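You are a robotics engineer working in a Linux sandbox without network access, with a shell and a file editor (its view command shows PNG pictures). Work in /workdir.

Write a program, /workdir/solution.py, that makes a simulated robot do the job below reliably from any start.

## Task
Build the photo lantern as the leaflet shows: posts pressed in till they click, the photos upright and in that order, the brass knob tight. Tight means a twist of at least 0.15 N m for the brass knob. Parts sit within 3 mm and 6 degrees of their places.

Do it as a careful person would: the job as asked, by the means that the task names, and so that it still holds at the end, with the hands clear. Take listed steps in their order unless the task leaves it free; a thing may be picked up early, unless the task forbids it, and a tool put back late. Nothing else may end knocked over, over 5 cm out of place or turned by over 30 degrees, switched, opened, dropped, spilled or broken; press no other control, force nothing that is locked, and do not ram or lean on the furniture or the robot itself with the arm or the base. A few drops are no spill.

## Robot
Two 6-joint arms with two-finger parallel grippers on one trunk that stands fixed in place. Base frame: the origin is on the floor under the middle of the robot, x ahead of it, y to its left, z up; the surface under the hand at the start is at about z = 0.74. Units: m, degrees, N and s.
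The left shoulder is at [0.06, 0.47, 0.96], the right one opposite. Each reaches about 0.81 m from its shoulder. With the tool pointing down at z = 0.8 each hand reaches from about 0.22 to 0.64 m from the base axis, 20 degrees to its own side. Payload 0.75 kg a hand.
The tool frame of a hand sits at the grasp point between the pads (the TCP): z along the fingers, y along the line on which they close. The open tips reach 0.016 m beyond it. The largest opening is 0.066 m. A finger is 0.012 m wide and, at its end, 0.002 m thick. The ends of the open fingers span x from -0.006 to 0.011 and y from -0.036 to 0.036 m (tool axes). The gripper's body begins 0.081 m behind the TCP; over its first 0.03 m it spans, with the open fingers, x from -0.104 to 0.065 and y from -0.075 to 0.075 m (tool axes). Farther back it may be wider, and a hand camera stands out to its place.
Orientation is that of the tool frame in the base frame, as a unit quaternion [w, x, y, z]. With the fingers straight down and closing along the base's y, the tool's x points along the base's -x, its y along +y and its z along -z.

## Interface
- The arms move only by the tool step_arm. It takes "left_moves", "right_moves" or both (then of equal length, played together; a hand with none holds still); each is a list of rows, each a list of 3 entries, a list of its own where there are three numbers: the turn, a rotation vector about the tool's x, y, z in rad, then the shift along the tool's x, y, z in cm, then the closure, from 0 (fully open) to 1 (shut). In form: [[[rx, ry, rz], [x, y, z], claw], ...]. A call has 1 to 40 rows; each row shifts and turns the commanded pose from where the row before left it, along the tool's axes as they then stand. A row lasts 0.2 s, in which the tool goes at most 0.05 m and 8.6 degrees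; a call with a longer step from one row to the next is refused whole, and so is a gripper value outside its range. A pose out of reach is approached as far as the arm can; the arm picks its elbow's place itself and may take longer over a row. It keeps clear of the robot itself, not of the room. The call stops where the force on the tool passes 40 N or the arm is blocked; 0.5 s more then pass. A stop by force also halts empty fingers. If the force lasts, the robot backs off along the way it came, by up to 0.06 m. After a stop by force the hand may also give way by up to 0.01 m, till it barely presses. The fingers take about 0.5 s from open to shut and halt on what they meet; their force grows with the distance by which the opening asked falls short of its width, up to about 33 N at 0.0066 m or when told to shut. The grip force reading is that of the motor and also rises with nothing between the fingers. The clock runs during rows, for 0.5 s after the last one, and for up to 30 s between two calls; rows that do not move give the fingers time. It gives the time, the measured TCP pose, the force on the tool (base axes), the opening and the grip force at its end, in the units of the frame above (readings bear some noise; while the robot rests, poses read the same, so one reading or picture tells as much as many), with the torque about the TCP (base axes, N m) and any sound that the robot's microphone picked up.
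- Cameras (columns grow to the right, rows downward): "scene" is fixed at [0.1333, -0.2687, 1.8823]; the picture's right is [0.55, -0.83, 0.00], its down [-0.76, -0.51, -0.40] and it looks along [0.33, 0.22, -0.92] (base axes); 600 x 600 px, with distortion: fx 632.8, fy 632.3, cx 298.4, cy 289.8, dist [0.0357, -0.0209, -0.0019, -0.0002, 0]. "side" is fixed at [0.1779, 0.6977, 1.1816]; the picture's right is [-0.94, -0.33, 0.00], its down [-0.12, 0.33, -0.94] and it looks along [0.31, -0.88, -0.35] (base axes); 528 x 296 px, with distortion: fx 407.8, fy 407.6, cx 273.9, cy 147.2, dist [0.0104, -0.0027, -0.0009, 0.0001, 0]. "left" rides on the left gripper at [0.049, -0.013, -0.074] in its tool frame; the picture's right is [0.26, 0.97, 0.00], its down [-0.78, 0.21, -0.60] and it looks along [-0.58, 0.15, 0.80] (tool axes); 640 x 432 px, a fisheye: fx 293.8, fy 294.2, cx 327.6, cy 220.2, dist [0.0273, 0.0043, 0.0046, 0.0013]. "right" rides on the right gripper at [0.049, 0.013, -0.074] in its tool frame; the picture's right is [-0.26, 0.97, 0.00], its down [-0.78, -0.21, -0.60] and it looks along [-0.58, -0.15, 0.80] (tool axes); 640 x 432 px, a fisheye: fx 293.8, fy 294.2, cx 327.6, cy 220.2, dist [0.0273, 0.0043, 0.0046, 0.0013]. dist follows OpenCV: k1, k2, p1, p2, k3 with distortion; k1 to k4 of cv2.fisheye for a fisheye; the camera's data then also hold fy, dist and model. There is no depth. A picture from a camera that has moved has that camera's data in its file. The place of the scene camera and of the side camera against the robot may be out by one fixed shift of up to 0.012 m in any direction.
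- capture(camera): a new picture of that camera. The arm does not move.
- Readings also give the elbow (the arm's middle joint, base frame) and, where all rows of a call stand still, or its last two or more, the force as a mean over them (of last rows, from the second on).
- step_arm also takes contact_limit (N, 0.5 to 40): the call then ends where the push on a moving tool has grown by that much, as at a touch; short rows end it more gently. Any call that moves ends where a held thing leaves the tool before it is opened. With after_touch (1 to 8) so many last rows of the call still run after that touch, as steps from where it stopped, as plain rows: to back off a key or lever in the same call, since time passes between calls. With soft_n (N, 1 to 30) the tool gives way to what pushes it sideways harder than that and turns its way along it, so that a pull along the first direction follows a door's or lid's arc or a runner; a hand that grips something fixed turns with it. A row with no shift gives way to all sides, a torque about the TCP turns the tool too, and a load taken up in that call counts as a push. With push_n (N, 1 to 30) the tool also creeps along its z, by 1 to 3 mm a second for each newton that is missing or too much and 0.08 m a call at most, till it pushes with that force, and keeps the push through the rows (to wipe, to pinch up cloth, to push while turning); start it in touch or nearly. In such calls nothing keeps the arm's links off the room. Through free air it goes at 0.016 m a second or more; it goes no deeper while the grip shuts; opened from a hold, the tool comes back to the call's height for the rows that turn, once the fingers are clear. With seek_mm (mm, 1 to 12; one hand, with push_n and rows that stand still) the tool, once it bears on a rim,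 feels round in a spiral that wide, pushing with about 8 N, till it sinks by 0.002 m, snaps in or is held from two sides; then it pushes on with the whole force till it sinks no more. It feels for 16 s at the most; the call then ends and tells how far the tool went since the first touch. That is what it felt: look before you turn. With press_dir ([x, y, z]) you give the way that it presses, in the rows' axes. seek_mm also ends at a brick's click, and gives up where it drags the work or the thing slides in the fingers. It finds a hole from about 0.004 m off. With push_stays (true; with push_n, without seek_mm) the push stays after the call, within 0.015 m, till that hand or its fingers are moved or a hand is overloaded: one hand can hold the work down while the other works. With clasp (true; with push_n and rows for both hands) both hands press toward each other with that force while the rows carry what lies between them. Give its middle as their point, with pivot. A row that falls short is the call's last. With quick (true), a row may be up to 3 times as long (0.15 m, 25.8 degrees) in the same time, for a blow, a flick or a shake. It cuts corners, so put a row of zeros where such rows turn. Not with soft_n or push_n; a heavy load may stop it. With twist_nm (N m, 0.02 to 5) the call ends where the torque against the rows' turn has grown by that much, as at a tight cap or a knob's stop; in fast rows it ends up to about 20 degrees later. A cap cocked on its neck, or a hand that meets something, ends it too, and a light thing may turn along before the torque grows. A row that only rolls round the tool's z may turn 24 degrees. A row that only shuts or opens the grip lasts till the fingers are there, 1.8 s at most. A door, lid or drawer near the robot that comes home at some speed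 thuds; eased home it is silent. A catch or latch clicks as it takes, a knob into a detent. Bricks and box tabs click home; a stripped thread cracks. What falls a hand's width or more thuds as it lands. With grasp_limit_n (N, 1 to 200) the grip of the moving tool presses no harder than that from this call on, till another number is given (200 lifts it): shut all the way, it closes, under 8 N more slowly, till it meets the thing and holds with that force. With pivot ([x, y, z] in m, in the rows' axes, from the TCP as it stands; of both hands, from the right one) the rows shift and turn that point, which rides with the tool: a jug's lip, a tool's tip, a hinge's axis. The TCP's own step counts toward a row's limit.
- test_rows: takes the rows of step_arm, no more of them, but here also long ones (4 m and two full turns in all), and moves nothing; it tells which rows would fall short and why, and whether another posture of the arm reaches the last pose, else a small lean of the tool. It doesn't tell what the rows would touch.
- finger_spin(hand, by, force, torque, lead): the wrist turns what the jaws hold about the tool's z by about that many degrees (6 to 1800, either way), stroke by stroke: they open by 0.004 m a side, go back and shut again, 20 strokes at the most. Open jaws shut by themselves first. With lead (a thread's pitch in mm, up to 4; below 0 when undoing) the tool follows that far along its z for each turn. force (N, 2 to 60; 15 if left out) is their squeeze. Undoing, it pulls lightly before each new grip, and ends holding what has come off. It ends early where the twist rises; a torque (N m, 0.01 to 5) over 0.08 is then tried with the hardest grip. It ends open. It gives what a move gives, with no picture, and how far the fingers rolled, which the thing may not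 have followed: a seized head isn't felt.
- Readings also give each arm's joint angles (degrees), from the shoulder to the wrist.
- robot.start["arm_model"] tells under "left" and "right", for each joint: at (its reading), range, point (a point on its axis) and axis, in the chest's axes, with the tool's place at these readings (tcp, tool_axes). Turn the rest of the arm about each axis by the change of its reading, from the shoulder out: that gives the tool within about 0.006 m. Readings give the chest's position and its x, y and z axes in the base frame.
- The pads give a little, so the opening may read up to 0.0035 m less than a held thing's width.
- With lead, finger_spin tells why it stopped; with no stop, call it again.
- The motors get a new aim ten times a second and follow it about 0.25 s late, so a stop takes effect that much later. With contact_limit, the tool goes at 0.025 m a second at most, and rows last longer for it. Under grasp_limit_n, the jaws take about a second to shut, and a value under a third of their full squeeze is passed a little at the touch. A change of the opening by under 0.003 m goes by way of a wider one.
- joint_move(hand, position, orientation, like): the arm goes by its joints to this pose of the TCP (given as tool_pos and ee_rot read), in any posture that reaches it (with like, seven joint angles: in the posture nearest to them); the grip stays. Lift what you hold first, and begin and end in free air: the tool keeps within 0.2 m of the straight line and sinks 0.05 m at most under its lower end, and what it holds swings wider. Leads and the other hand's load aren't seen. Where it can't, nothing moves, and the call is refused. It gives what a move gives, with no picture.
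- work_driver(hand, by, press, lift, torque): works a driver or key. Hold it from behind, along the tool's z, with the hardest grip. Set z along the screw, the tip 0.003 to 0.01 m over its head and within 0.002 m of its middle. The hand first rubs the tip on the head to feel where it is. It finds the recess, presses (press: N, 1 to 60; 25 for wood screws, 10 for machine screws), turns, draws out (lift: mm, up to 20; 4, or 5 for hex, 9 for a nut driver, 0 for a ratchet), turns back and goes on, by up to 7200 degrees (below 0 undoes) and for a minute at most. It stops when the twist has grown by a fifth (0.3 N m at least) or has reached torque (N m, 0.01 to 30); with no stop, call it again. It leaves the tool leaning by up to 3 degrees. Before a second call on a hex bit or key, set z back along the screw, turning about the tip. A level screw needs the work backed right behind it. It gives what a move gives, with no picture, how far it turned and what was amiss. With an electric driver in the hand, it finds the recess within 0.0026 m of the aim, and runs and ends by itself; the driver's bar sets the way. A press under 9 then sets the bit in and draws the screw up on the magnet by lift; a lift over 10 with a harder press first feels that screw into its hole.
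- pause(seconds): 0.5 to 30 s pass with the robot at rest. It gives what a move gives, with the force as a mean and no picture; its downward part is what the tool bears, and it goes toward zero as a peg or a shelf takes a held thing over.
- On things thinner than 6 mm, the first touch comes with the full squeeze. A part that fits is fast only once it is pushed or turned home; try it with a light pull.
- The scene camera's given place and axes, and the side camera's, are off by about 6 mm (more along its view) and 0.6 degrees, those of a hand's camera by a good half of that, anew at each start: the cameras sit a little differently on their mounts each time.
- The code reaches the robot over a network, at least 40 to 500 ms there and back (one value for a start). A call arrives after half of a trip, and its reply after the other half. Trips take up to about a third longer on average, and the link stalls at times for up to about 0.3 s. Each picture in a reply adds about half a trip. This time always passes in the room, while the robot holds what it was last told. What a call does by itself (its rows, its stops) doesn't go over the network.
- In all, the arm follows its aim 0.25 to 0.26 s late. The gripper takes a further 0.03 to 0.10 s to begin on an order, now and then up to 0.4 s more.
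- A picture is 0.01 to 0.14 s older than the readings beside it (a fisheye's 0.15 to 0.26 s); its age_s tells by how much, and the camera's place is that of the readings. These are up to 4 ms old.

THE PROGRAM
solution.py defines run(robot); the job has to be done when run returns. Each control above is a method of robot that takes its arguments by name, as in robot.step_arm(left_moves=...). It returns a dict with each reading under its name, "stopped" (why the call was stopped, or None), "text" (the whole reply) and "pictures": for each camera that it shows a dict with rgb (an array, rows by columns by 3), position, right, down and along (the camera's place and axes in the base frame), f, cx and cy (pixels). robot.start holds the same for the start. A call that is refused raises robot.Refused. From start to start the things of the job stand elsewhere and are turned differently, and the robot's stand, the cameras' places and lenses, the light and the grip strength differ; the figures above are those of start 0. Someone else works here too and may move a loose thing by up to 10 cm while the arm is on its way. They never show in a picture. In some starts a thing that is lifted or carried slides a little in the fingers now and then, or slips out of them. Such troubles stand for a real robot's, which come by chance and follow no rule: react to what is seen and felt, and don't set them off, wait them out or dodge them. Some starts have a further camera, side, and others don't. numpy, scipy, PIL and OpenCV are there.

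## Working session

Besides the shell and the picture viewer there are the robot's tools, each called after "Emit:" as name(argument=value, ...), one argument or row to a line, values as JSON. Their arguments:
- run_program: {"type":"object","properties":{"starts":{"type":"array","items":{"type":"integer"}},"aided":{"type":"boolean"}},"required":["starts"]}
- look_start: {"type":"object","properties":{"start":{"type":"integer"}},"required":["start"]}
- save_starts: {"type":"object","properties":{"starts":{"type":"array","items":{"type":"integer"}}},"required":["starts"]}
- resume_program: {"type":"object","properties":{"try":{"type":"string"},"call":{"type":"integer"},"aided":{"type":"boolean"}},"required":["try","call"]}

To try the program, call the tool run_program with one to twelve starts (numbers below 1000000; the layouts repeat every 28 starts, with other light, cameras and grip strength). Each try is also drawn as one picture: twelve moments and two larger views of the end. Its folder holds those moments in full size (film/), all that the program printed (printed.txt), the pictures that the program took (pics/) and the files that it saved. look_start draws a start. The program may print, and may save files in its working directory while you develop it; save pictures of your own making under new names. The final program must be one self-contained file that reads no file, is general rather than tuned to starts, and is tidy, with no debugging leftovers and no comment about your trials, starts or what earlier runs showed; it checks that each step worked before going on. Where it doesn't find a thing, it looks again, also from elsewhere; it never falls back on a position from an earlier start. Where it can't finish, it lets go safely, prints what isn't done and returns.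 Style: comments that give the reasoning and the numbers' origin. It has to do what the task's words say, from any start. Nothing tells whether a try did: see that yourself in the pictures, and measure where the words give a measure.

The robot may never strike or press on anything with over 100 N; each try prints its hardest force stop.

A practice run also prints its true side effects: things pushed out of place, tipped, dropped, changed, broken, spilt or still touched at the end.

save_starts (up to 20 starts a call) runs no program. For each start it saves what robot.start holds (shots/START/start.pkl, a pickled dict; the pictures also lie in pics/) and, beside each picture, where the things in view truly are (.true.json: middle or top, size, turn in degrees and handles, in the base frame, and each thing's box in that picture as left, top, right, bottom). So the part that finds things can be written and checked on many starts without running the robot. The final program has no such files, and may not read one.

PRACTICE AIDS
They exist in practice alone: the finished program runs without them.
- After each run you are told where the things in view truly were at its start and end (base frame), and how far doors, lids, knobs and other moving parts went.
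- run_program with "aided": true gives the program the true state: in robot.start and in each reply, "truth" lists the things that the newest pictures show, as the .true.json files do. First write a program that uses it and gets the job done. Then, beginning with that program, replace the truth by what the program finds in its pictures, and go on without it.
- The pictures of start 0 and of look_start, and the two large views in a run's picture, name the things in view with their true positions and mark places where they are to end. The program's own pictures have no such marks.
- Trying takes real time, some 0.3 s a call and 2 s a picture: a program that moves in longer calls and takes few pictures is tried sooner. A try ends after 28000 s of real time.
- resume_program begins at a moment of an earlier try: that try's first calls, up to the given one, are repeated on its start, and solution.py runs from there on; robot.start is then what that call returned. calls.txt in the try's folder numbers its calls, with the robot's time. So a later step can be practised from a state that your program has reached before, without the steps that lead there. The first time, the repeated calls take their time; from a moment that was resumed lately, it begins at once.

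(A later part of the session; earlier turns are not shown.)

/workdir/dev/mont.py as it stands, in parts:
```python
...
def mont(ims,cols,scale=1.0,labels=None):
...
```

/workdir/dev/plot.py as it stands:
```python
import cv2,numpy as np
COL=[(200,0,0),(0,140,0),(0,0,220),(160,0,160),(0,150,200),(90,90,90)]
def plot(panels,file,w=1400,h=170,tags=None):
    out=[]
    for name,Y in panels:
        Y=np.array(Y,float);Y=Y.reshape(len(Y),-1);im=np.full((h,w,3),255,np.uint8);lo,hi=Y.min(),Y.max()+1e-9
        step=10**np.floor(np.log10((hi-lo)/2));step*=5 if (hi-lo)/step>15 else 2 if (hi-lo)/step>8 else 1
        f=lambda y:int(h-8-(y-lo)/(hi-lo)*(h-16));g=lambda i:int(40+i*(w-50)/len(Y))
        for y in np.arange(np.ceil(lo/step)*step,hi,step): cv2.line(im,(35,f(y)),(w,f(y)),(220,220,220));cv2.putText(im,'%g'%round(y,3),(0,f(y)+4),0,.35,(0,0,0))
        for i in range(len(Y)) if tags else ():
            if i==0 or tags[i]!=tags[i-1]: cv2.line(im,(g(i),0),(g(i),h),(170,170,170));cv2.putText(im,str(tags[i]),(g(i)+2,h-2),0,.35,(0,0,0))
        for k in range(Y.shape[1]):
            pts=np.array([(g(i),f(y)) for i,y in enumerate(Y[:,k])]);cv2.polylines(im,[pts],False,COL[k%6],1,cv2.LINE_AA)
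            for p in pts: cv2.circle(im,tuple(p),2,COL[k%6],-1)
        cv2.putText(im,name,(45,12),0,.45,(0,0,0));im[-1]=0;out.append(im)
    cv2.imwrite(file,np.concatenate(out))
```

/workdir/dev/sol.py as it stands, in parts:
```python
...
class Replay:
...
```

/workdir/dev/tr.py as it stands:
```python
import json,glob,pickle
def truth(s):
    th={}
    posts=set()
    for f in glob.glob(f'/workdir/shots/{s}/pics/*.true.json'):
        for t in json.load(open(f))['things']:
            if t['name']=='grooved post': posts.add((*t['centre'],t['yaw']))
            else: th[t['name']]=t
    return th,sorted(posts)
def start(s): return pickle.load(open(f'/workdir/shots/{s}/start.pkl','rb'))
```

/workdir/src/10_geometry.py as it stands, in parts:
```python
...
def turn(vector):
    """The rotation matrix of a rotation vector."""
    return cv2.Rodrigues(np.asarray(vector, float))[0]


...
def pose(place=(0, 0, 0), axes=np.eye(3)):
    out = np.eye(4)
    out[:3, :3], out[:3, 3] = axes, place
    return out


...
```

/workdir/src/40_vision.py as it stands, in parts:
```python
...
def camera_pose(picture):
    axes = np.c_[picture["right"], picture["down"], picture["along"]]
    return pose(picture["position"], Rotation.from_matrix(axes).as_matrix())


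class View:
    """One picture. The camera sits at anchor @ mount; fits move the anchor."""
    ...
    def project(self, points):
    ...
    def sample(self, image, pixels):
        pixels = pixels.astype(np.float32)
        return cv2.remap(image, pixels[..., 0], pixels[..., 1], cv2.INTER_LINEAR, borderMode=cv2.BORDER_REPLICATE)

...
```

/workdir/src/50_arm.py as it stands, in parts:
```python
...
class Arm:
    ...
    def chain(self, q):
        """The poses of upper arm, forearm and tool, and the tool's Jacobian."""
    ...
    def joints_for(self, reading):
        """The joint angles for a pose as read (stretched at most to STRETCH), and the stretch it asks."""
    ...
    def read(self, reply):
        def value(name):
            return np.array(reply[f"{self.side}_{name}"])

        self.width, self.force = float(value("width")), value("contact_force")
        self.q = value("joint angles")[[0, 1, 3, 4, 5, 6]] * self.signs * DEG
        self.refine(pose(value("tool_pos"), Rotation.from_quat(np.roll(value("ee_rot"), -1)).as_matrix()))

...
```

View /workdir/start0/pics/000_scene.png

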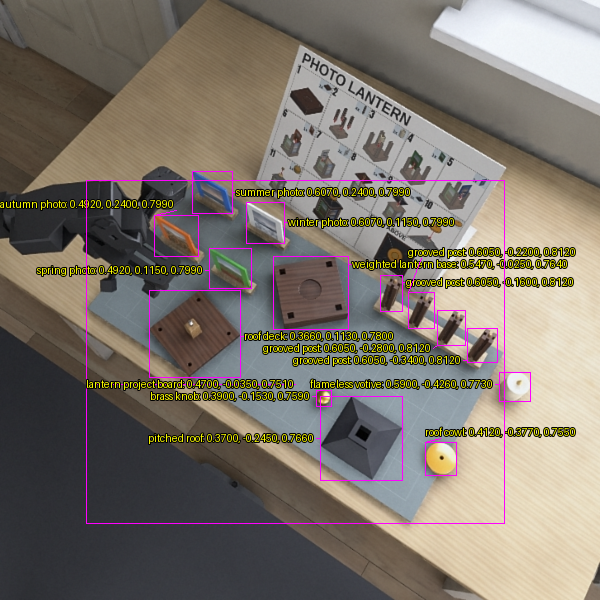

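```bash
cd /workdir && ls runs runs/008_start3 runs/008_start3/pics | head -80; cat dev/t2.py dev/mont.py; python3 -c "
import json
d=json.load(open('shots/0/pics/000_scene.true.json'))
print(d.keys())
for t in d['things']: print(t)
"
```

```text
runs:
003_start0
004_start0
005_start35
006_start35
006_start7
007_start7
008_start26
008_start3
008_start35
008_start4
009_start7

runs/008_start3:
calls.txt
film
film.png
pics
printed.txt
rec.pkl
solution.py

runs/008_start3/pics:
000_left.json
000_left.png
000_right.json
000_right.png
000_scene.json
000_scene.png
000_side.json
000_side.png
004_right.json
004_right.png
005_left.json
005_left.png
009_right.json
009_right.png
013_right.json
013_right.png
027_right.json
027_right.png
031_right.json
031_right.png
033_right.json
033_right.png
037_right.json
037_right.png
042_right.json
042_right.png
045_right.json
045_right.png
054_right.json
054_right.png
079_right.json
079_right.png
083_right.json
083_right.png
086_right.json
086_right.png
089_right.json
089_right.png
099_right.json
099_right.png
101_right.json
101_right.png
105_right.json
105_right.png
129_right.json
129_right.png
132_right.json
132_right.png
from loc import *
ims=[]
for s in range(0,28):
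    d=start(s);p=d['pictures']['scene'];v=View(p,pose(p['position'],Rotation.from_matrix(np.c_[p['right'],p['down'],p['along']]).as_matrix()))
    y,x=np.meshgrid(np.arange(.6,-.6,-.003),np.arange(.9,.15,-.003))
    ims.append(v.sample(v.rgb,v.project(np.stack([x,y,x*0+.75],-1)))[...,::-1])
cv2.imwrite('tmp/a.png',mont(ims,4,1,list(range(28))))
import cv2,sys,numpy as np
def mont(ims,cols,scale=1.0,labels=None):
    h=max(i.shape[0] for i in ims); w=max(i.shape[1] for i in ims)
    rows=(len(ims)+cols-1)//cols
    o=np.zeros((rows*h,cols*w,3),np.uint8)
    for k,i in enumerate(ims):
        r,c=divmod(k,cols); o[r*h:r*h+i.shape[0],c*w:c*w+i.shape[1]]=i
        if labels: cv2.putText(o,str(labels[k]),(c*w+4,r*h+18),0,0.6,(0,255,255),2)
    if scale!=1: o=cv2.resize(o,None,fx=scale,fy=scale,interpolation=cv2.INTER_AREA if scale<1 else cv2.INTER_CUBIC)
    return o
if __name__=='__main__':
    out=sys.argv[1];cols=int(sys.argv[2]);sc=float(sys.argv[3])
    fs=sys.argv[4:]
    cv2.imwrite(out,mont([cv2.imread(f) for f in fs],cols,sc,[f.replace('/pics','').replace('.png','')[-22:] for f in fs]))
def zoom(im,x0,y0,x1,y1,s,grid=20,gamma=1.0):
    c=cv2.resize(np.ascontiguousarray(im[y0:y1,x0:x1]),None,fx=s,fy=s,interpolation=cv2.INTER_CUBIC)
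    if gamma!=1: c=(255*(c/255.)**gamma).astype(np.uint8)
    if grid:
        for x in range(-(-x0//grid)*grid,x1,grid):
            X=int((x-x0+.5)*s);cv2.putText(c,str(x),(X-12,10),0,.35,(0,0,255),1)
            for y in range(-(-y0//grid)*grid,y1,grid): cv2.circle(c,(X,int((y-y0+.5)*s)),1,(0,0,255),-1)
        for y in range(-(-y0//grid)*grid,y1,grid): cv2.putText(c,str(y),(0,int((y-y0+.5)*s)+4),0,.35,(0,0,255),1)
    return c
dict_keys(['time_s', 'things'])
{'name': 'weighted lantern base', 'centre': [0.547, -0.025, 0.764], 'size': [0.12, 0.12, 0.03], 'yaw': -47.0, 'tilt': 0, 'foot_top_z': [0.749, 0.779], 'box': [273, 256, 348, 329]}
{'name': 'flameless votive', 'centre': [0.59, -0.426, 0.773], 'size': [0.04, 0.04, 0.066], 'yaw': -114.0, 'tilt': 0, 'foot_top_z': [0.74, 0.806], 'box': [499, 372, 530, 401]}
{'name': 'spring photo', 'centre': [0.492, 0.115, 0.799], 'size': [0.078, 0.004, 0.1], 'yaw': -90.0, 'tilt': 3, 'foot_top_z': [0.749, 0.849], 'box': [209, 248, 251, 288]}
{'name': 'summer photo', 'centre': [0.607, 0.24, 0.799], 'size': [0.078, 0.004, 0.1], 'yaw': -90.0, 'tilt': 3, 'foot_top_z': [0.749, 0.849], 'box': [192, 171, 232, 213]}
{'name': 'autumn photo', 'centre': [0.492, 0.24, 0.799], 'size': [0.078, 0.004, 0.1], 'yaw': -90.0, 'tilt': 3, 'foot_top_z': [0.749, 0.849], 'box': [154, 215, 198, 256]}
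{'name': 'winter photo', 'centre': [0.607, 0.115, 0.799], 'size': [0.078, 0.004, 0.1], 'yaw': -90.0, 'tilt': 3, 'foot_top_z': [0.749, 0.849], 'box': [246, 202, 284, 243]}
{'name': 'roof deck', 'centre': [0.366, 0.113, 0.78], 'size': [0.12, 0.12, 0.062], 'yaw': 75.0, 'tilt': 0, 'foot_top_z': [0.749, 0.811], 'box': [149, 290, 240, 377]}
{'name': 'pitched roof', 'centre': [0.37, -0.245, 0.766], 'size': [0.104, 0.104, 0.034], 'yaw': -90.0, 'tilt': 0, 'foot_top_z': [0.749, 0.783], 'box': [320, 396, 402, 480]}
{'name': 'roof cowl', 'centre': [0.412, -0.377, 0.755], 'size': [0.052, 0.049, 0.012], 'yaw': -135.0, 'tilt': 0, 'foot_top_z': [0.749, 0.761], 'box': [425, 442, 456, 475]}
{'name': 'grooved post', 'centre': [0.605, -0.16, 0.812], 'size': [0.02, 0.02, 0.124], 'yaw': -90.0, 'tilt': 0, 'foot_top_z': [0.75, 0.874], 'box': [380, 275, 402, 311]}
{'name': 'grooved post', 'centre': [0.605, -0.22, 0.812], 'size': [0.02, 0.02, 0.124], 'yaw': -90.0, 'tilt': 0, 'foot_top_z': [0.75, 0.874], 'box': [408, 292, 434, 328]}
{'name': 'grooved post', 'centre': [0.605, -0.28, 0.812], 'size': [0.02, 0.02, 0.124], 'yaw': -90.0, 'tilt': 0, 'foot_top_z': [0.75, 0.874], 'box': [437, 310, 465, 345]}
{'name': 'grooved post', 'centre': [0.605, -0.34, 0.812], 'size': [0.02, 0.02, 0.124], 'yaw': -90.0, 'tilt': 0, 'foot_top_z': [0.75, 0.874], 'box': [467, 328, 497, 362]}
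{'name': 'brass knob', 'centre': [0.39, -0.153, 0.759], 'size': [0.026, 0.026, 0.021], 'yaw': 114.0, 'tilt': 0, 'foot_top_z': [0.749, 0.77], 'box': [316, 390, 331, 406]}
{'name': 'lantern project board', 'centre': [0.47, -0.035, 0.751], 'size': [0.7, 0.35, 0.023], 'yaw': -90.0, 'tilt': 0, 'foot_top_z': [0.74, 0.763], 'box': [86, 180, 504, 523]}
{'name': 'yellow baby t-shirt', 'centre': [0.553, -0.928, 0.765], 'corners': [[0.465, -0.975, 0.747], [0.577, -1.039, 0.767], [0.593, -0.819, 0.756], [0.536, -0.808, 0.766]], 'top_z': 0.8, 'own_corners': [[0.509, -0.907, 0.746], [0.541, -0.911, 0.747], [0.491, -0.898, 0.748], [0.584, -0.982, 0.746]], 'lies_open': 0.28, 'neck': [0.561, -0.859, 0.747]}
```

```bash
cd /workdir && export OMP_NUM_THREADS=1 && cat > dev/t2.py <<'E'
from sol import *
ims=[]
for s in range(0,40):
    d=tr.start(s);p=d['pictures']['scene'];v=View(p,camera_pose(p))
    print(s,np.round(p['position'],2),round(p['f']),p['rgb'].shape, list(d['pictures']), np.round(d['left_tool_pos'],2), np.round(d['right_tool_pos'],2), d['chest position'])
    y,x=np.meshgrid(np.arange(.6,-.6,-.003),np.arange(.9,.15,-.003))
    ims.append(v.sample(v.rgb,v.project(np.stack([x,y,x*0+.75],-1)))[...,::-1])
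cv2.imwrite('tmp/a.png',mont(ims[:28],4,1,list(range(28))))
E
python3 dev/t2.py
```

```text
0 [ 0.13 -0.27  1.88] 633 (600, 600, 3) ['scene', 'right', 'left', 'side'] [0.33 0.13 1.05] [ 0.31 -0.73  1.04] [-0.0001, 0.0, 0.96]
1 [0.49 0.19 1.74] 629 (600, 600, 3) ['scene', 'right', 'left', 'side'] [0.37 0.2  1.02] [ 0.33 -0.12  1.02] [0.0, 0.0001, 0.9599]
2 [ 0.08 -0.48  1.83] 698 (600, 600, 3) ['scene', 'right', 'left', 'side'] [0.34 0.1  1.01] [ 0.31 -0.73  0.99] [-0.0001, 0.0001, 0.9598]
3 [ 0.13 -0.45  1.87] 646 (600, 600, 3) ['scene', 'right', 'left', 'side'] [0.28 0.08 1.09] [ 0.31 -0.73  1.05] [-0.0001, 0.0001, 0.9602]
4 [ 0.18 -0.39  1.89] 728 (600, 600, 3) ['scene', 'right', 'left', 'side'] [0.27 0.1  1.07] [ 0.33 -0.72  1.05] [0.0001, -0.0, 0.96]
5 [0.08 0.33 2.01] 813 (600, 600, 3) ['scene', 'right', 'left', 'side'] [0.31 0.73 1.07] [ 0.34 -0.7   1.02] [0.0001, 0.0, 0.9601]
6 [ 0.06 -0.22  1.85] 431 (600, 600, 3) ['scene', 'right', 'left', 'side'] [0.37 0.2  1.02] [ 0.35 -0.69  0.96] [-0.0, 0.0, 0.96]
7 [ 0.42 -0.24  1.78] 550 (600, 600, 3) ['scene', 'right', 'left', 'side'] [0.32 0.15 1.06] [ 0.32 -0.15  1.07] [0.0001, -0.0001, 0.9598]
8 [ 0.16 -0.47  1.84] 729 (600, 600, 3) ['scene', 'right', 'left', 'side'] [0.38 0.18 0.99] [ 0.35 -0.69  0.99] [0.0001, -0.0003, 0.9601]
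9 [ 0.06 -0.26  2.23] 826 (600, 600, 3) ['scene', 'right', 'left', 'side'] [0.32 0.14 1.06] [ 0.31 -0.73  0.98] [0.0001, 0.0002, 0.9599]
10 [0.29 0.01 1.76] 472 (600, 600, 3) ['scene', 'right', 'left', 'side'] [0.34 0.09 1.01] [ 0.37 -0.25  1.08] [-0.0, 0.0001, 0.96]
11 [ 0.13 -0.26  2.06] 766 (600, 600, 3) ['scene', 'right', 'left', 'side'] [0.33 0.13 1.02] [ 0.38 -0.18  1.01] [0.0001, 0.0001, 0.96]
12 [ 0.11 -0.3   2.  ] 819 (600, 600, 3) ['scene', 'right', 'left', 'side'] [0.34 0.24 1.07] [ 0.34 -0.08  1.03] [0.0001, -0.0, 0.9601]
13 [ 0.1  -0.39  1.85] 644 (600, 600, 3) ['scene', 'right', 'left', 'side'] [0.36 0.21 1.05] [ 0.35 -0.69  1.03] [-0.0001, 0.0002, 0.96]
14 [ 0.09 -0.39  1.86] 645 (600, 600, 3) ['scene', 'right', 'left', 'side'] [0.37 0.2  1.01] [ 0.36 -0.67  1.06] [0.0, 0.0, 0.9599]
15 [ 0.05 -0.34  1.89] 730 (600, 600, 3) ['scene', 'right', 'left', 'side'] [0.34 0.25 1.08] [ 0.36 -0.67  1.04] [-0.0001, -0.0002, 0.9601]
16 [ 0.4  -0.26  1.75] 567 (600, 600, 3) ['scene', 'right', 'left', 'side'] [0.34 0.11 1.05] [ 0.35 -0.24  1.1 ] [-0.0, -0.0, 0.9601]
17 [-0.07 -0.38  2.17] 826 (600, 600, 3) ['scene', 'right', 'left', 'side'] [0.32 0.15 1.06] [ 0.32 -0.72  1.  ] [-0.0, 0.0, 0.9601]
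18 [ 0.07 -0.09  2.06] 826 (600, 600, 3) ['scene', 'right', 'left', 'side'] [0.42 0.76 1.  ] [ 0.31 -0.73  0.96] [-0.0002, 0.0001, 0.96]
19 [ 0.15 -0.26  1.91] 729 (600, 600, 3) ['scene', 'right', 'left', 'side'] [0.37 0.2  1.03] [ 0.33 -0.71  0.98] [-0.0, -0.0001, 0.96]
20 [ 0.04 -0.24  2.02] 790 (600, 600, 3) ['scene', 'right', 'left', 'side'] [0.35 0.68 1.01] [ 0.29 -0.75  1.01] [0.0, -0.0001, 0.9599]
21 [ 0.13 -0.15  2.09] 746 (600, 600, 3) ['scene', 'right', 'left', 'side'] [0.38 0.18 1.01] [ 0.39 -0.15  0.97] [-0.0, -0.0001, 0.9602]
22 [ 0.09 -0.14  1.85] 591 (600, 600, 3) ['scene', 'right', 'left', 'side'] [0.32 0.15 1.01] [ 0.32 -0.73  1.06] [-0.0, 0.0002, 0.9601]
23 [ 0.22 -0.15  1.76] 561 (600, 600, 3) ['scene', 'right', 'left', 'side'] [0.32 0.15 1.03] [ 0.35 -0.08  0.99] [-0.0, 0.0001, 0.9601]
24 [ 0.18 -0.37  1.88] 608 (600, 600, 3) ['scene', 'right', 'left', 'side'] [0.36 0.22 1.05] [ 0.37 -0.66  0.99] [0.0001, -0.0, 0.9601]
25 [ 0.08 -0.36  1.87] 693 (600, 600, 3) ['scene', 'right', 'left', 'side'] [0.37 0.19 1.02] [ 0.35 -0.69  0.98] [-0.0001, -0.0, 0.9598]
26 [ 0.22 -0.38  2.26] 826 (600, 600, 3) ['scene', 'right', 'left', 'side'] [0.36 0.22 1.04] [ 0.34 -0.7   1.03] [-0.0, -0.0001, 0.96]
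27 [ 0.18 -0.35  1.9 ] 720 (600, 600, 3) ['scene', 'right', 'left', 'side'] [0.26 0.12 1.08] [ 0.32 -0.72  1.09] [-0.0001, 0.0, 0.9601]
28 [-0.    0.12  2.29] 583 (600, 600, 3) ['scene', 'right', 'left', 'side'] [0.34 0.7  1.07] [ 0.33 -0.14  1.  ] [-0.0001, 0.0001, 0.9599]
29 [ 0.11 -0.33  1.86] 482 (600, 600, 3) ['scene', 'right', 'left', 'side'] [0.34 0.24 1.07] [ 0.36 -0.67  0.96] [-0.0001, 0.0, 0.9599]
30 [ 0.03 -0.15  1.85] 770 (600, 600, 3) ['scene', 'right', 'left', 'side'] [0.41 0.19 0.97] [ 0.31 -0.73  1.08] [0.0, 0.0001, 0.9598]
31 [ 0.11 -0.35  2.12] 777 (600, 600, 3) ['scene', 'right', 'left', 'side'] [0.34 0.1  1.04] [ 0.35 -0.22  1.07] [0.0001, 0.0001, 0.96]
32 [ 0.2  -0.11  1.91] 702 (600, 600, 3) ['scene', 'right', 'left', 'side'] [0.33 0.13 1.04] [ 0.33 -0.71  1.01] [0.0002, 0.0, 0.9599]
33 [0.11 0.   2.05] 826 (600, 600, 3) ['scene', 'right', 'left', 'side'] [0.31 0.73 1.  ] [ 0.34 -0.7   1.02] [0.0, 0.0001, 0.9599]
34 [ 0.08 -0.11  1.86] 636 (600, 600, 3) ['scene', 'right', 'left', 'side'] [0.29 0.2  1.1 ] [ 0.35 -0.69  0.98] [-0.0001, 0.0001, 0.9601]
35 [ 0.44 -0.46  1.92] 668 (600, 600, 3) ['scene', 'right', 'left', 'side'] [0.31 0.16 1.08] [ 0.42 -0.77  0.99] [-0.0001, -0.0002, 0.9599]
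36 [ 0.15 -0.33  1.88] 677 (600, 600, 3) ['scene', 'right', 'left', 'side'] [0.36 0.21 1.01] [ 0.35 -0.69  0.96] [-0.0003, -0.0, 0.96]
37 [ 0.25 -0.29  1.91] 667 (600, 600, 3) ['scene', 'right', 'left', 'side'] [0.34 0.11 1.04] [ 0.31 -0.73  1.02] [-0.0, -0.0, 0.9601]
38 [0.23 0.06 1.75] 614 (600, 600, 3) ['scene', 'right', 'left', 'side'] [0.33 0.12 1.04] [ 0.39 -0.25  1.05] [-0.0, 0.0001, 0.96]
39 [ 0.14 -0.46  1.85] 718 (600, 600, 3) ['scene', 'right', 'left', 'side'] [0.31 0.17 1.1 ] [ 0.34 -0.71  1.07] [0.0002, 0.0001, 0.9601]
```

View /workdir/tmp/a.png

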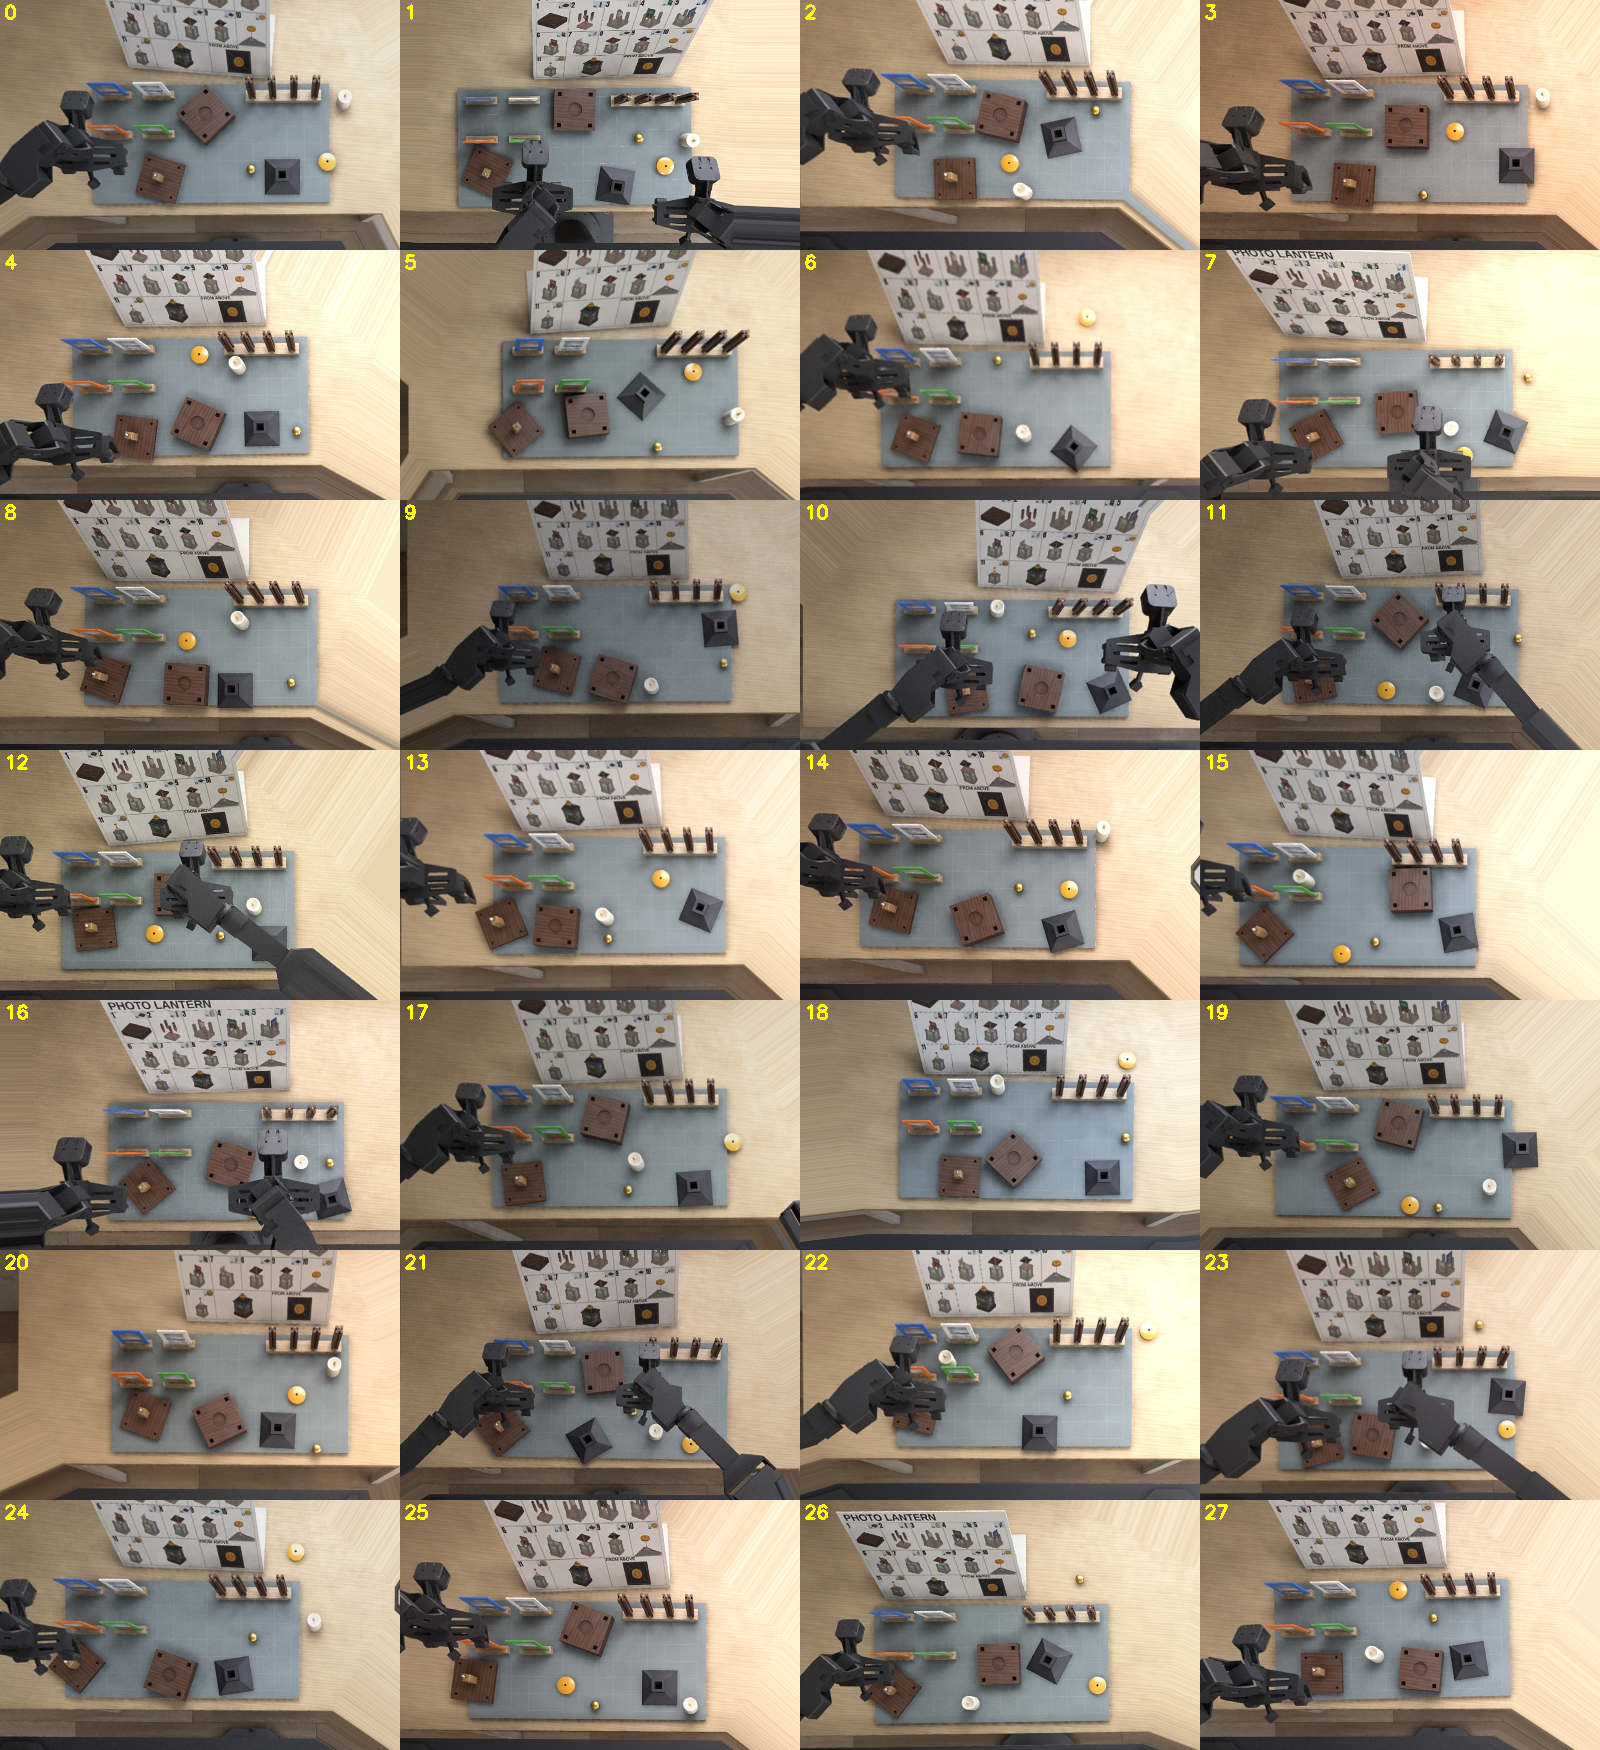

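```bash
cd /workdir && for s in 3 35 4 26; do grep -E "^(released|seen|settled )|snap" runs/008_start$s/printed.txt | cut -c1-150; done; python3 - <<'E'
import pickle,sys
sys.path.insert(0,'dev')
from sol import *
for s in (3,35,4,26):
    r=Replay('008_start%d'%s)
    for n in sorted(r.calls)[::-1]:
        t=r.calls[n][3].get('truth')
        if t:
            print(s,n,[ (x['centre'],x['size'],x['yaw'],x['tilt'],x['foot_top_z']) for x in t if ('post' in x['name'] and x['centre'][2]>.82) or 'base' in x['name']]);break
E
cat runs/008_start3/calls.txt | sed -n 1,12p | cut -c1-200
```

```text
settled False
settled True
settled [ 1.1  1.  17.8] [ 0.3 -0.5 -0. ] lead [-0.1  1.  -0.5 -0.1 -0.1 -0.2] [-2.7 -3.8  0.1] 
down [-0.6  0.5  0.6] [-0.  -0.1 -0.2] lead [-0.1  1.   0.5  0.1 -0.3 -0.2] [-3.8 -4.6  4.4] ['heard: snap']
seen [ 0.3  0.3 -2. ] [-0.1 -0.3  0.6] lead [ 0.1 -1.  -1.8 -0.4  1.8  0.1] [ 3.8  9.8 -1.2] 
released [ 0.3  0.6 -0.4] [-0.1  0.3  0.7] lead [ 0.2 -1.1  0.6 -0.1  0.   0.2] [ 3.3  5.8 -0.9] 
settled True
settled [-0.2 -0.8 14.1] [ 0.2  0.2 -0.4] lead [-0.1 -0.8  0.2  0.   0.1 -0.1] [ 3.7  5.6 -1.5] 
down [0.7 0.5 0.9] [-0.1 -0.3 -0. ] lead [-0.1  1.   0.5  0.2 -0.3 -0.2] [-4.1 -2.4 14.2] ['heard: snap']
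seen [-0.4  0.1  2.2] [-0.5 -0.2  0.7] lead [ 0.  -1.4 -0.5 -0.4  0.2  0.2] [-4.8 -2.1 -7.7] 
released [-0.2  0.2  1.5] [-0.2 -0.2  0.4] lead [ 0.2 -1.2  0.4 -0.1  0.3 -0. ] [ 3.5  4.8 -1.1] 
settled True
settled [ 0.3  0.1 13.9] [0.1 0.  0.4] lead [-0.1  0.8  0.3 -0.2 -0.   0.2] [1.7 1.7 1.6] 
down [-0.1 -0.8  0.5] [-0.1  0.1 -0. ] lead [ 0.1  1.   0.4 -0.1 -0.3  0.1] [2.4 4.2 0.6] ['heard: snap']
seen [ 0.3  1.8 -0.1] [ 0.2  0.  -0.1] lead [ 0.1  1.  -0.4  0.4  0.3  0. ] [-0.2 -4.1 10.2] 
released [ 0.1  1.9 -0. ] [ 0.7 -0.   0. ] lead [-0.2 -1.1  0.7  0.3 -0.3 -0.3] [ 4.1  4.2 -1.6] 
settled True
settled [-0.1 -0.2 14.1] [-0.4 -0.3  0.2] lead [ 0.1 -1.   0.5 -0.  -0.2  0. ] [2.5 0.2 0.4] 
down [0.7 0.9 2.7] [ 0.3 -0.1 -0.2] lead [ 0.1  1.   0.4 -0.2 -0.   0.2] [ 1.4 -2.9  6.4] ['heard: snap']
seen [0.  0.7 0.1] [-0.4  0.  -0. ] lead [ 0.1  0.9 -0.2  0.4  0.  -0.5] [-3.5 -9.4  7.3] 
released [-0.2  0.6 -0.2] [-0.2  0.1 -0.2] lead [-0.1 -1.1  0.3  0.1 -0.1 -0.2] [ 5.   5.7 -0.2] 
settled True
settled [ 1.1  1.3 15.6] [-0.2 -0.2  0.1] lead [ 0.   0.9 -0.1  0.2  0.  -0.2] [-3.8 -5.   0.3] 
down [ 0.5  1.2 -0.5] [ 0.4 -0.1 -0. ] lead [ 0.1  1.   0.4 -0.2 -0.   0.2] [-1.8 -3.4 10.3] ['heard: snap']
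seen [0.3 0.4 0. ] [-0.2  0.2  0.5] lead [-0.2 -0.9 -0.7  0.1  0.6 -0.5] [ 0.6  3.4 -1.9] 
released [0.2 0.5 0. ] [ 0.3 -0.   0.4] lead [-0.  -1.   0.5  0.3  0.3 -0.1] [ 3.7  4.5 -1.4] 
settled False
settled [ 0.  -0.2 14.3] [-0.3  0.2 -0. ] lead [ 0.1 -1.  -0.4 -0.2 -0.3  0.1] [ 0.1 -2.6 -2.3] 
down [-0.2  0.9  0.5] [ 0.3  0.1 -0.3] lead [ 0.1  1.   0.4 -0.2 -0.2 -0.2] [-0.1 -1.4  7.7] ['heard: snap']
seen [-0.3  0.2  0.2] [-0.1  0.1 -0.1] lead [-0.1 -1.  -0.5 -0.3 -0.   0.8] [-3.1 -1.5 -4.1] 
released [-0.2  0.5  0.3] [ 0.4 -0.2 -0.4] lead [-0.1 -1.   0.2  0.1  0.1  0.1] [ 1.1  3.6 -2.6] 
settled True
settled [ 0.3  1.  15.5] [ 0.4 -0.   0.1] lead [-0.1  0.9  0.5 -0.2 -0.1  0.2] [1.1 0.6 1. ] 
down [0.7 0.7 0.2] [ 0.3 -0.  -0.1] lead [ 0.1  1.   0.5  0.  -0.2 -0.2] [ 3.  -0.6  8.4] ['heard: snap']
3 110 [([0.413, -0.037, 0.764], [0.12, 0.12, 0.03], -80.0, 0, [0.749, 0.779]), ([0.45, 0.015, 0.828], [0.02, 0.02, 0.124], -81.0, 0, [0.766, 0.89]), ([0.465, -0.074, 0.828], [0.02, 0.02, 0.124], -81.0, 0, [0.766, 0.89])]
35 74 [([0.409, 0.008, 0.764], [0.12, 0.12, 0.03], -175.0, 0, [0.749, 0.779]), ([0.45, 0.057, 0.828], [0.02, 0.02, 0.124], 5.0, 0, [0.766, 0.89]), ([0.36, 0.048, 0.828], [0.02, 0.02, 0.124], 5.0, 0, [0.766, 0.89])]
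4 91 [([0.38, -0.017, 0.764], [0.12, 0.12, 0.03], 157.0, 0, [0.749, 0.779]), ([0.439, 0.007, 0.828], [0.02, 0.02, 0.124], -24.0, 0, [0.766, 0.89]), ([0.356, 0.042, 0.828], [0.02, 0.02, 0.124], -24.0, 0, [0.766, 0.89])]
26 52 [([0.414, -0.012, 0.764], [0.12, 0.12, 0.03], -88.0, 0, [0.749, 0.779]), ([0.457, 0.034, 0.828], [0.02, 0.02, 0.124], 1.0, 0, [0.766, 0.89])]
1 5.9 s step_arm
2 9.7 s step_arm
3 9.9 s capture
4 11.8 s capture
5 17.9 s step_arm
6 18.1 s capture
7 20.7 s step_arm
8 23.2 s step_arm
9 23.5 s capture
10 24.7 s step_arm
11 25.7 s step_arm
12 26.6 s step_arm
```

```bash
cd /workdir && export OMP_NUM_THREADS=1 && cat dev/an1.py && cat > dev/an2.py <<'E'
from sol import *
# estimate joint stiffness: torque reading against command lead
for run in ('008_start3','008_start35','008_start4'):
    r=Replay(run);a=Arm(r,'right');aim=None;rows=[]
    for n in sorted(r.calls):
        _,name,k,o,_=r.calls[n]
        if name!='step_arm':continue
        if aim is None: aim=a.chain(a.q+SAG)[2]
        for rr,p,c in k.get('right_moves',[]): aim=aim@pose(np.array(p)/100,turn(rr))
        a.read(o)
        if o['stopped']:break
        lead=a.joints_for(aim)[0]-a.q
        tau=a.chain(a.q)[3].T@np.r_[o['right_contact_force'],o['right_torque']]
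        rows.append(np.r_[n,lead/DEG,tau])
    rows=np.array(rows);d=np.diff(rows,axis=0)
    print(run,[round(float(np.polyfit(d[:,1+j]*DEG,d[:,7+j],1)[0])) for j in range(6)],[round(np.corrcoef(d[:,1+j],d[:,7+j])[0,1],2) for j in range(6)])
    if run=='008_start4':
        for x in rows[20:62]:print(x)
E
python3 dev/an2.py
```

```text
from sol import *
from plot import plot
def series(run,side='right'):
    r=Replay(run);a=Arm(r,side);aim=a.chain(a.q+SAG)[2];aim[:3,:3]=DOWN;out=[];mo=[]
    for n,c in sorted(r.calls.items()):
        if c[1]=='capture':
            if side in c[4]: mo.append(gap(inverse(a.reading)@camera_pose(c[4][side]),a.stated_mount)/([MM]*3+[DEG]*3))
            continue
        rows=c[2].get(side+'_moves',[])
        for v,p,cl in rows: aim=aim@pose(np.array(p)/100,turn(v))
        a.read(c[3])
        if rows: out.append((n,len(rows),a.joints_for(aim)[0]/DEG,a.q/DEG,a.force))
    return out,np.array(mo)
if __name__=='__main__':
  for run,lo,hi in (('008_start26',22,40),('008_start3',36,52)):
    o,mo=series(run);print(run,'mount gap',np.median(mo,0),mo.std(0))
    for a,b in zip(o,o[1:]):
        if lo<=b[0]<=hi: print(b[0],b[1],' | '.join('%5.2f %5.2f %5.2f'%((b[2]-a[2])[j],(b[3]-a[3])[j],(b[2]-b[3])[j]) for j in (0,1,2,4)))
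008_start3 [-81, -102, -174, -34, -60, -2] [np.float64(-0.42), np.float64(-0.7), np.float64(-0.7), np.float64(-0.53), np.float64(-0.36), np.float64(-0.17)]
008_start35 [-59, -66, -139, -26, 31, -3] [np.float64(-0.28), np.float64(-0.56), np.float64(-0.7), np.float64(-0.48), np.float64(0.16), np.float64(-0.3)]
008_start4 [-34, -123, -217, 2, -115, -3] [np.float64(-0.22), np.float64(-0.72), np.float64(-0.82), np.float64(0.05), np.float64(-0.58), np.float64(-0.31)]
[28.    0.03 -2.21 -0.2  -0.52 -0.8  -0.17 -0.31  1.1   1.08 -0.06  0.43  0.06]
[29.   -0.16 -2.2  -0.11 -0.73 -0.05  0.21 -0.11 -0.08 -1.3  -0.01 -0.89 -0.04]
[30.   -0.13 -2.6   0.02 -0.9  -0.48  0.38 -0.13  1.79  0.81 -0.07 -0.04 -0.01]
[31.    0.06 -2.53 -0.02 -1.27 -0.91  0.65  0.18  1.87  1.48 -0.08  0.48 -0.02]
[32.    0.14 -0.38  0.57 -1.13 -0.78  0.66 -0.42 -1.12 -1.11  0.03 -0.51  0.07]
[33.    0.21 -0.33  0.27 -1.13 -0.58  0.61  0.08 -0.52 -0.81  0.05 -0.33  0.01]
[34.    0.26 -0.34 -0.66 -1.23 -0.5   0.48  0.09  0.52  1.41 -0.06  0.81 -0.01]
[35.    0.15 -0.41 -0.27 -0.84 -0.62  0.16 -0.08  0.23  1.59 -0.11  0.98  0.  ]
[36.   -0.1  -2.46  0.7  -0.66 -1.12  0.23  0.07  0.77 -0.93  0.05 -0.74 -0.  ]
[37.   -0.09 -0.36  0.4  -0.97 -0.83  0.33  0.   -0.94 -1.22  0.06 -0.49  0.01]
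[38.    0.15 -0.38 -0.35 -1.27 -1.02  0.2   0.03 -0.39  1.71 -0.03  1.34  0.04]
[39.    0.11 -0.23  0.4  -1.4  -0.87  0.61  0.78 -1.44 -1.26  0.29 -0.36  0.03]
[40.   -0.24 -0.22 -0.43 -1.03 -0.9   0.25  1.43  0.04  1.46  0.31  1.21  0.06]
[41.   -0.22 -0.06  0.69 -1.22 -1.11  0.41  0.78 -2.4  -0.81  0.26  0.21  0.04]
[42.    0.02  0.14  0.6  -1.68 -0.88  0.79 -0.29 -5.6  -2.47  0.14 -0.06 -0.01]
[43.   -0.    1.02  1.1  -1.7  -0.56  0.75 -0.18 -9.57 -5.33  0.4  -1.02  0.03]
[44.    0.02 -0.06  0.75 -1.31 -0.16  0.32  0.51 -3.83 -3.28  0.37 -1.41  0.07]
[ 45.    -0.05   2.76   1.17  -1.49   0.05   0.34   0.25 -15.41  -9.22   0.65  -2.15   0.  ]
[46.   -0.23 -1.79 -0.51 -1.46 -0.3   0.14  1.    0.77 -0.27  0.29 -0.35  0.04]
[48.   -0.04 -1.72 -0.55 -1.36 -0.31  0.47  0.11  1.07  0.27  0.02 -0.07  0.01]
[49.    0.04 -2.58  0.41 -1.21 -0.09  0.55 -0.06  0.42 -1.2   0.11 -0.94  0.05]
[51.   -0.07 -0.7   0.02 -1.57 -0.63  0.87 -0.16  0.69  1.96  0.16  1.21  0.  ]
[53.   -0.15 -0.76 -0.08 -1.37 -0.99  0.37  0.46  0.7   1.9   0.36  1.27  0.06]
[55.    0.03 -0.61  0.36 -1.26 -0.58  0.32 -0.37 -0.7  -0.79 -0.15 -0.28  0.02]
[56.   -0.   -0.69 -0.02 -1.16 -0.08  0.18  0.34 -1.34 -1.09 -0.04 -0.37  0.02]
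[57.   -0.22 -2.82  0.18 -1.26 -0.59  0.57 -0.32  1.64  1.39  0.09  0.46  0.02]
[58.   -0.12 -2.75  0.03 -1.31 -0.67  0.68  0.17  0.92  1.05  0.13  0.49 -0.01]
[59.    0.1  -2.78  1.11 -1.33 -0.66  0.7   0.24 -0.31 -1.46 -0.1  -1.07 -0.03]
[60.    0.08 -2.82  0.46 -1.06 -0.46  0.21  0.24 -0.58 -1.82 -0.11 -1.2  -0.01]
[61.    0.14 -2.88 -0.16 -1.53 -0.42  0.92 -0.03  1.11  1.09  0.15  0.4   0.04]
[62.   -0.06 -2.82 -0.08 -1.2  -0.57  0.6   0.42  0.52  0.06  0.09 -0.09 -0.  ]
[63.    0.05 -2.81 -0.04 -1.42 -0.24  0.67 -0.11  0.02 -0.54 -0.03 -0.44  0.02]
[64.    0.09 -3.34 -0.27 -1.12 -0.35  0.49  0.07  1.86  1.19  0.14  0.23  0.01]
[66.    0.23 -0.35 -0.45 -1.11 -0.31  0.69  0.16  1.13  2.38  0.05  1.3  -0.01]
[68.    0.09 -0.26  0.4  -0.62 -0.73 -0.17  0.07 -0.37 -0.28  0.01 -0.01 -0.01]
[70.    0.1  -0.14 -0.5  -1.05 -0.74  0.52  0.28  0.86  2.    0.04  1.15  0.01]
[71.    0.01 -0.2  -0.29 -1.27 -0.72  0.9   0.    0.44  1.56 -0.03  0.96 -0.01]
[72.   -0.04 -0.3   0.71 -1.24 -0.74  0.6  -0.12 -0.68 -0.55  0.01 -0.14  0.02]
[73.    0.04 -2.25  0.81 -1.33 -0.85  0.78  0.35  0.88  0.09  0.02 -0.26 -0.05]
[74.    0.28 -2.27 -0.08 -1.37 -1.01  0.78 -0.81  1.64  1.58 -0.23  0.7  -0.01]
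[75.    0.11 -2.37  0.87 -0.95 -0.96  0.14  0.05  0.16 -1.25  0.04 -0.86  0.  ]
[76.   -0.06 -0.37  0.63 -1.05 -0.7   0.77 -0.02 -0.97 -1.07 -0.   -0.49 -0.02]
```

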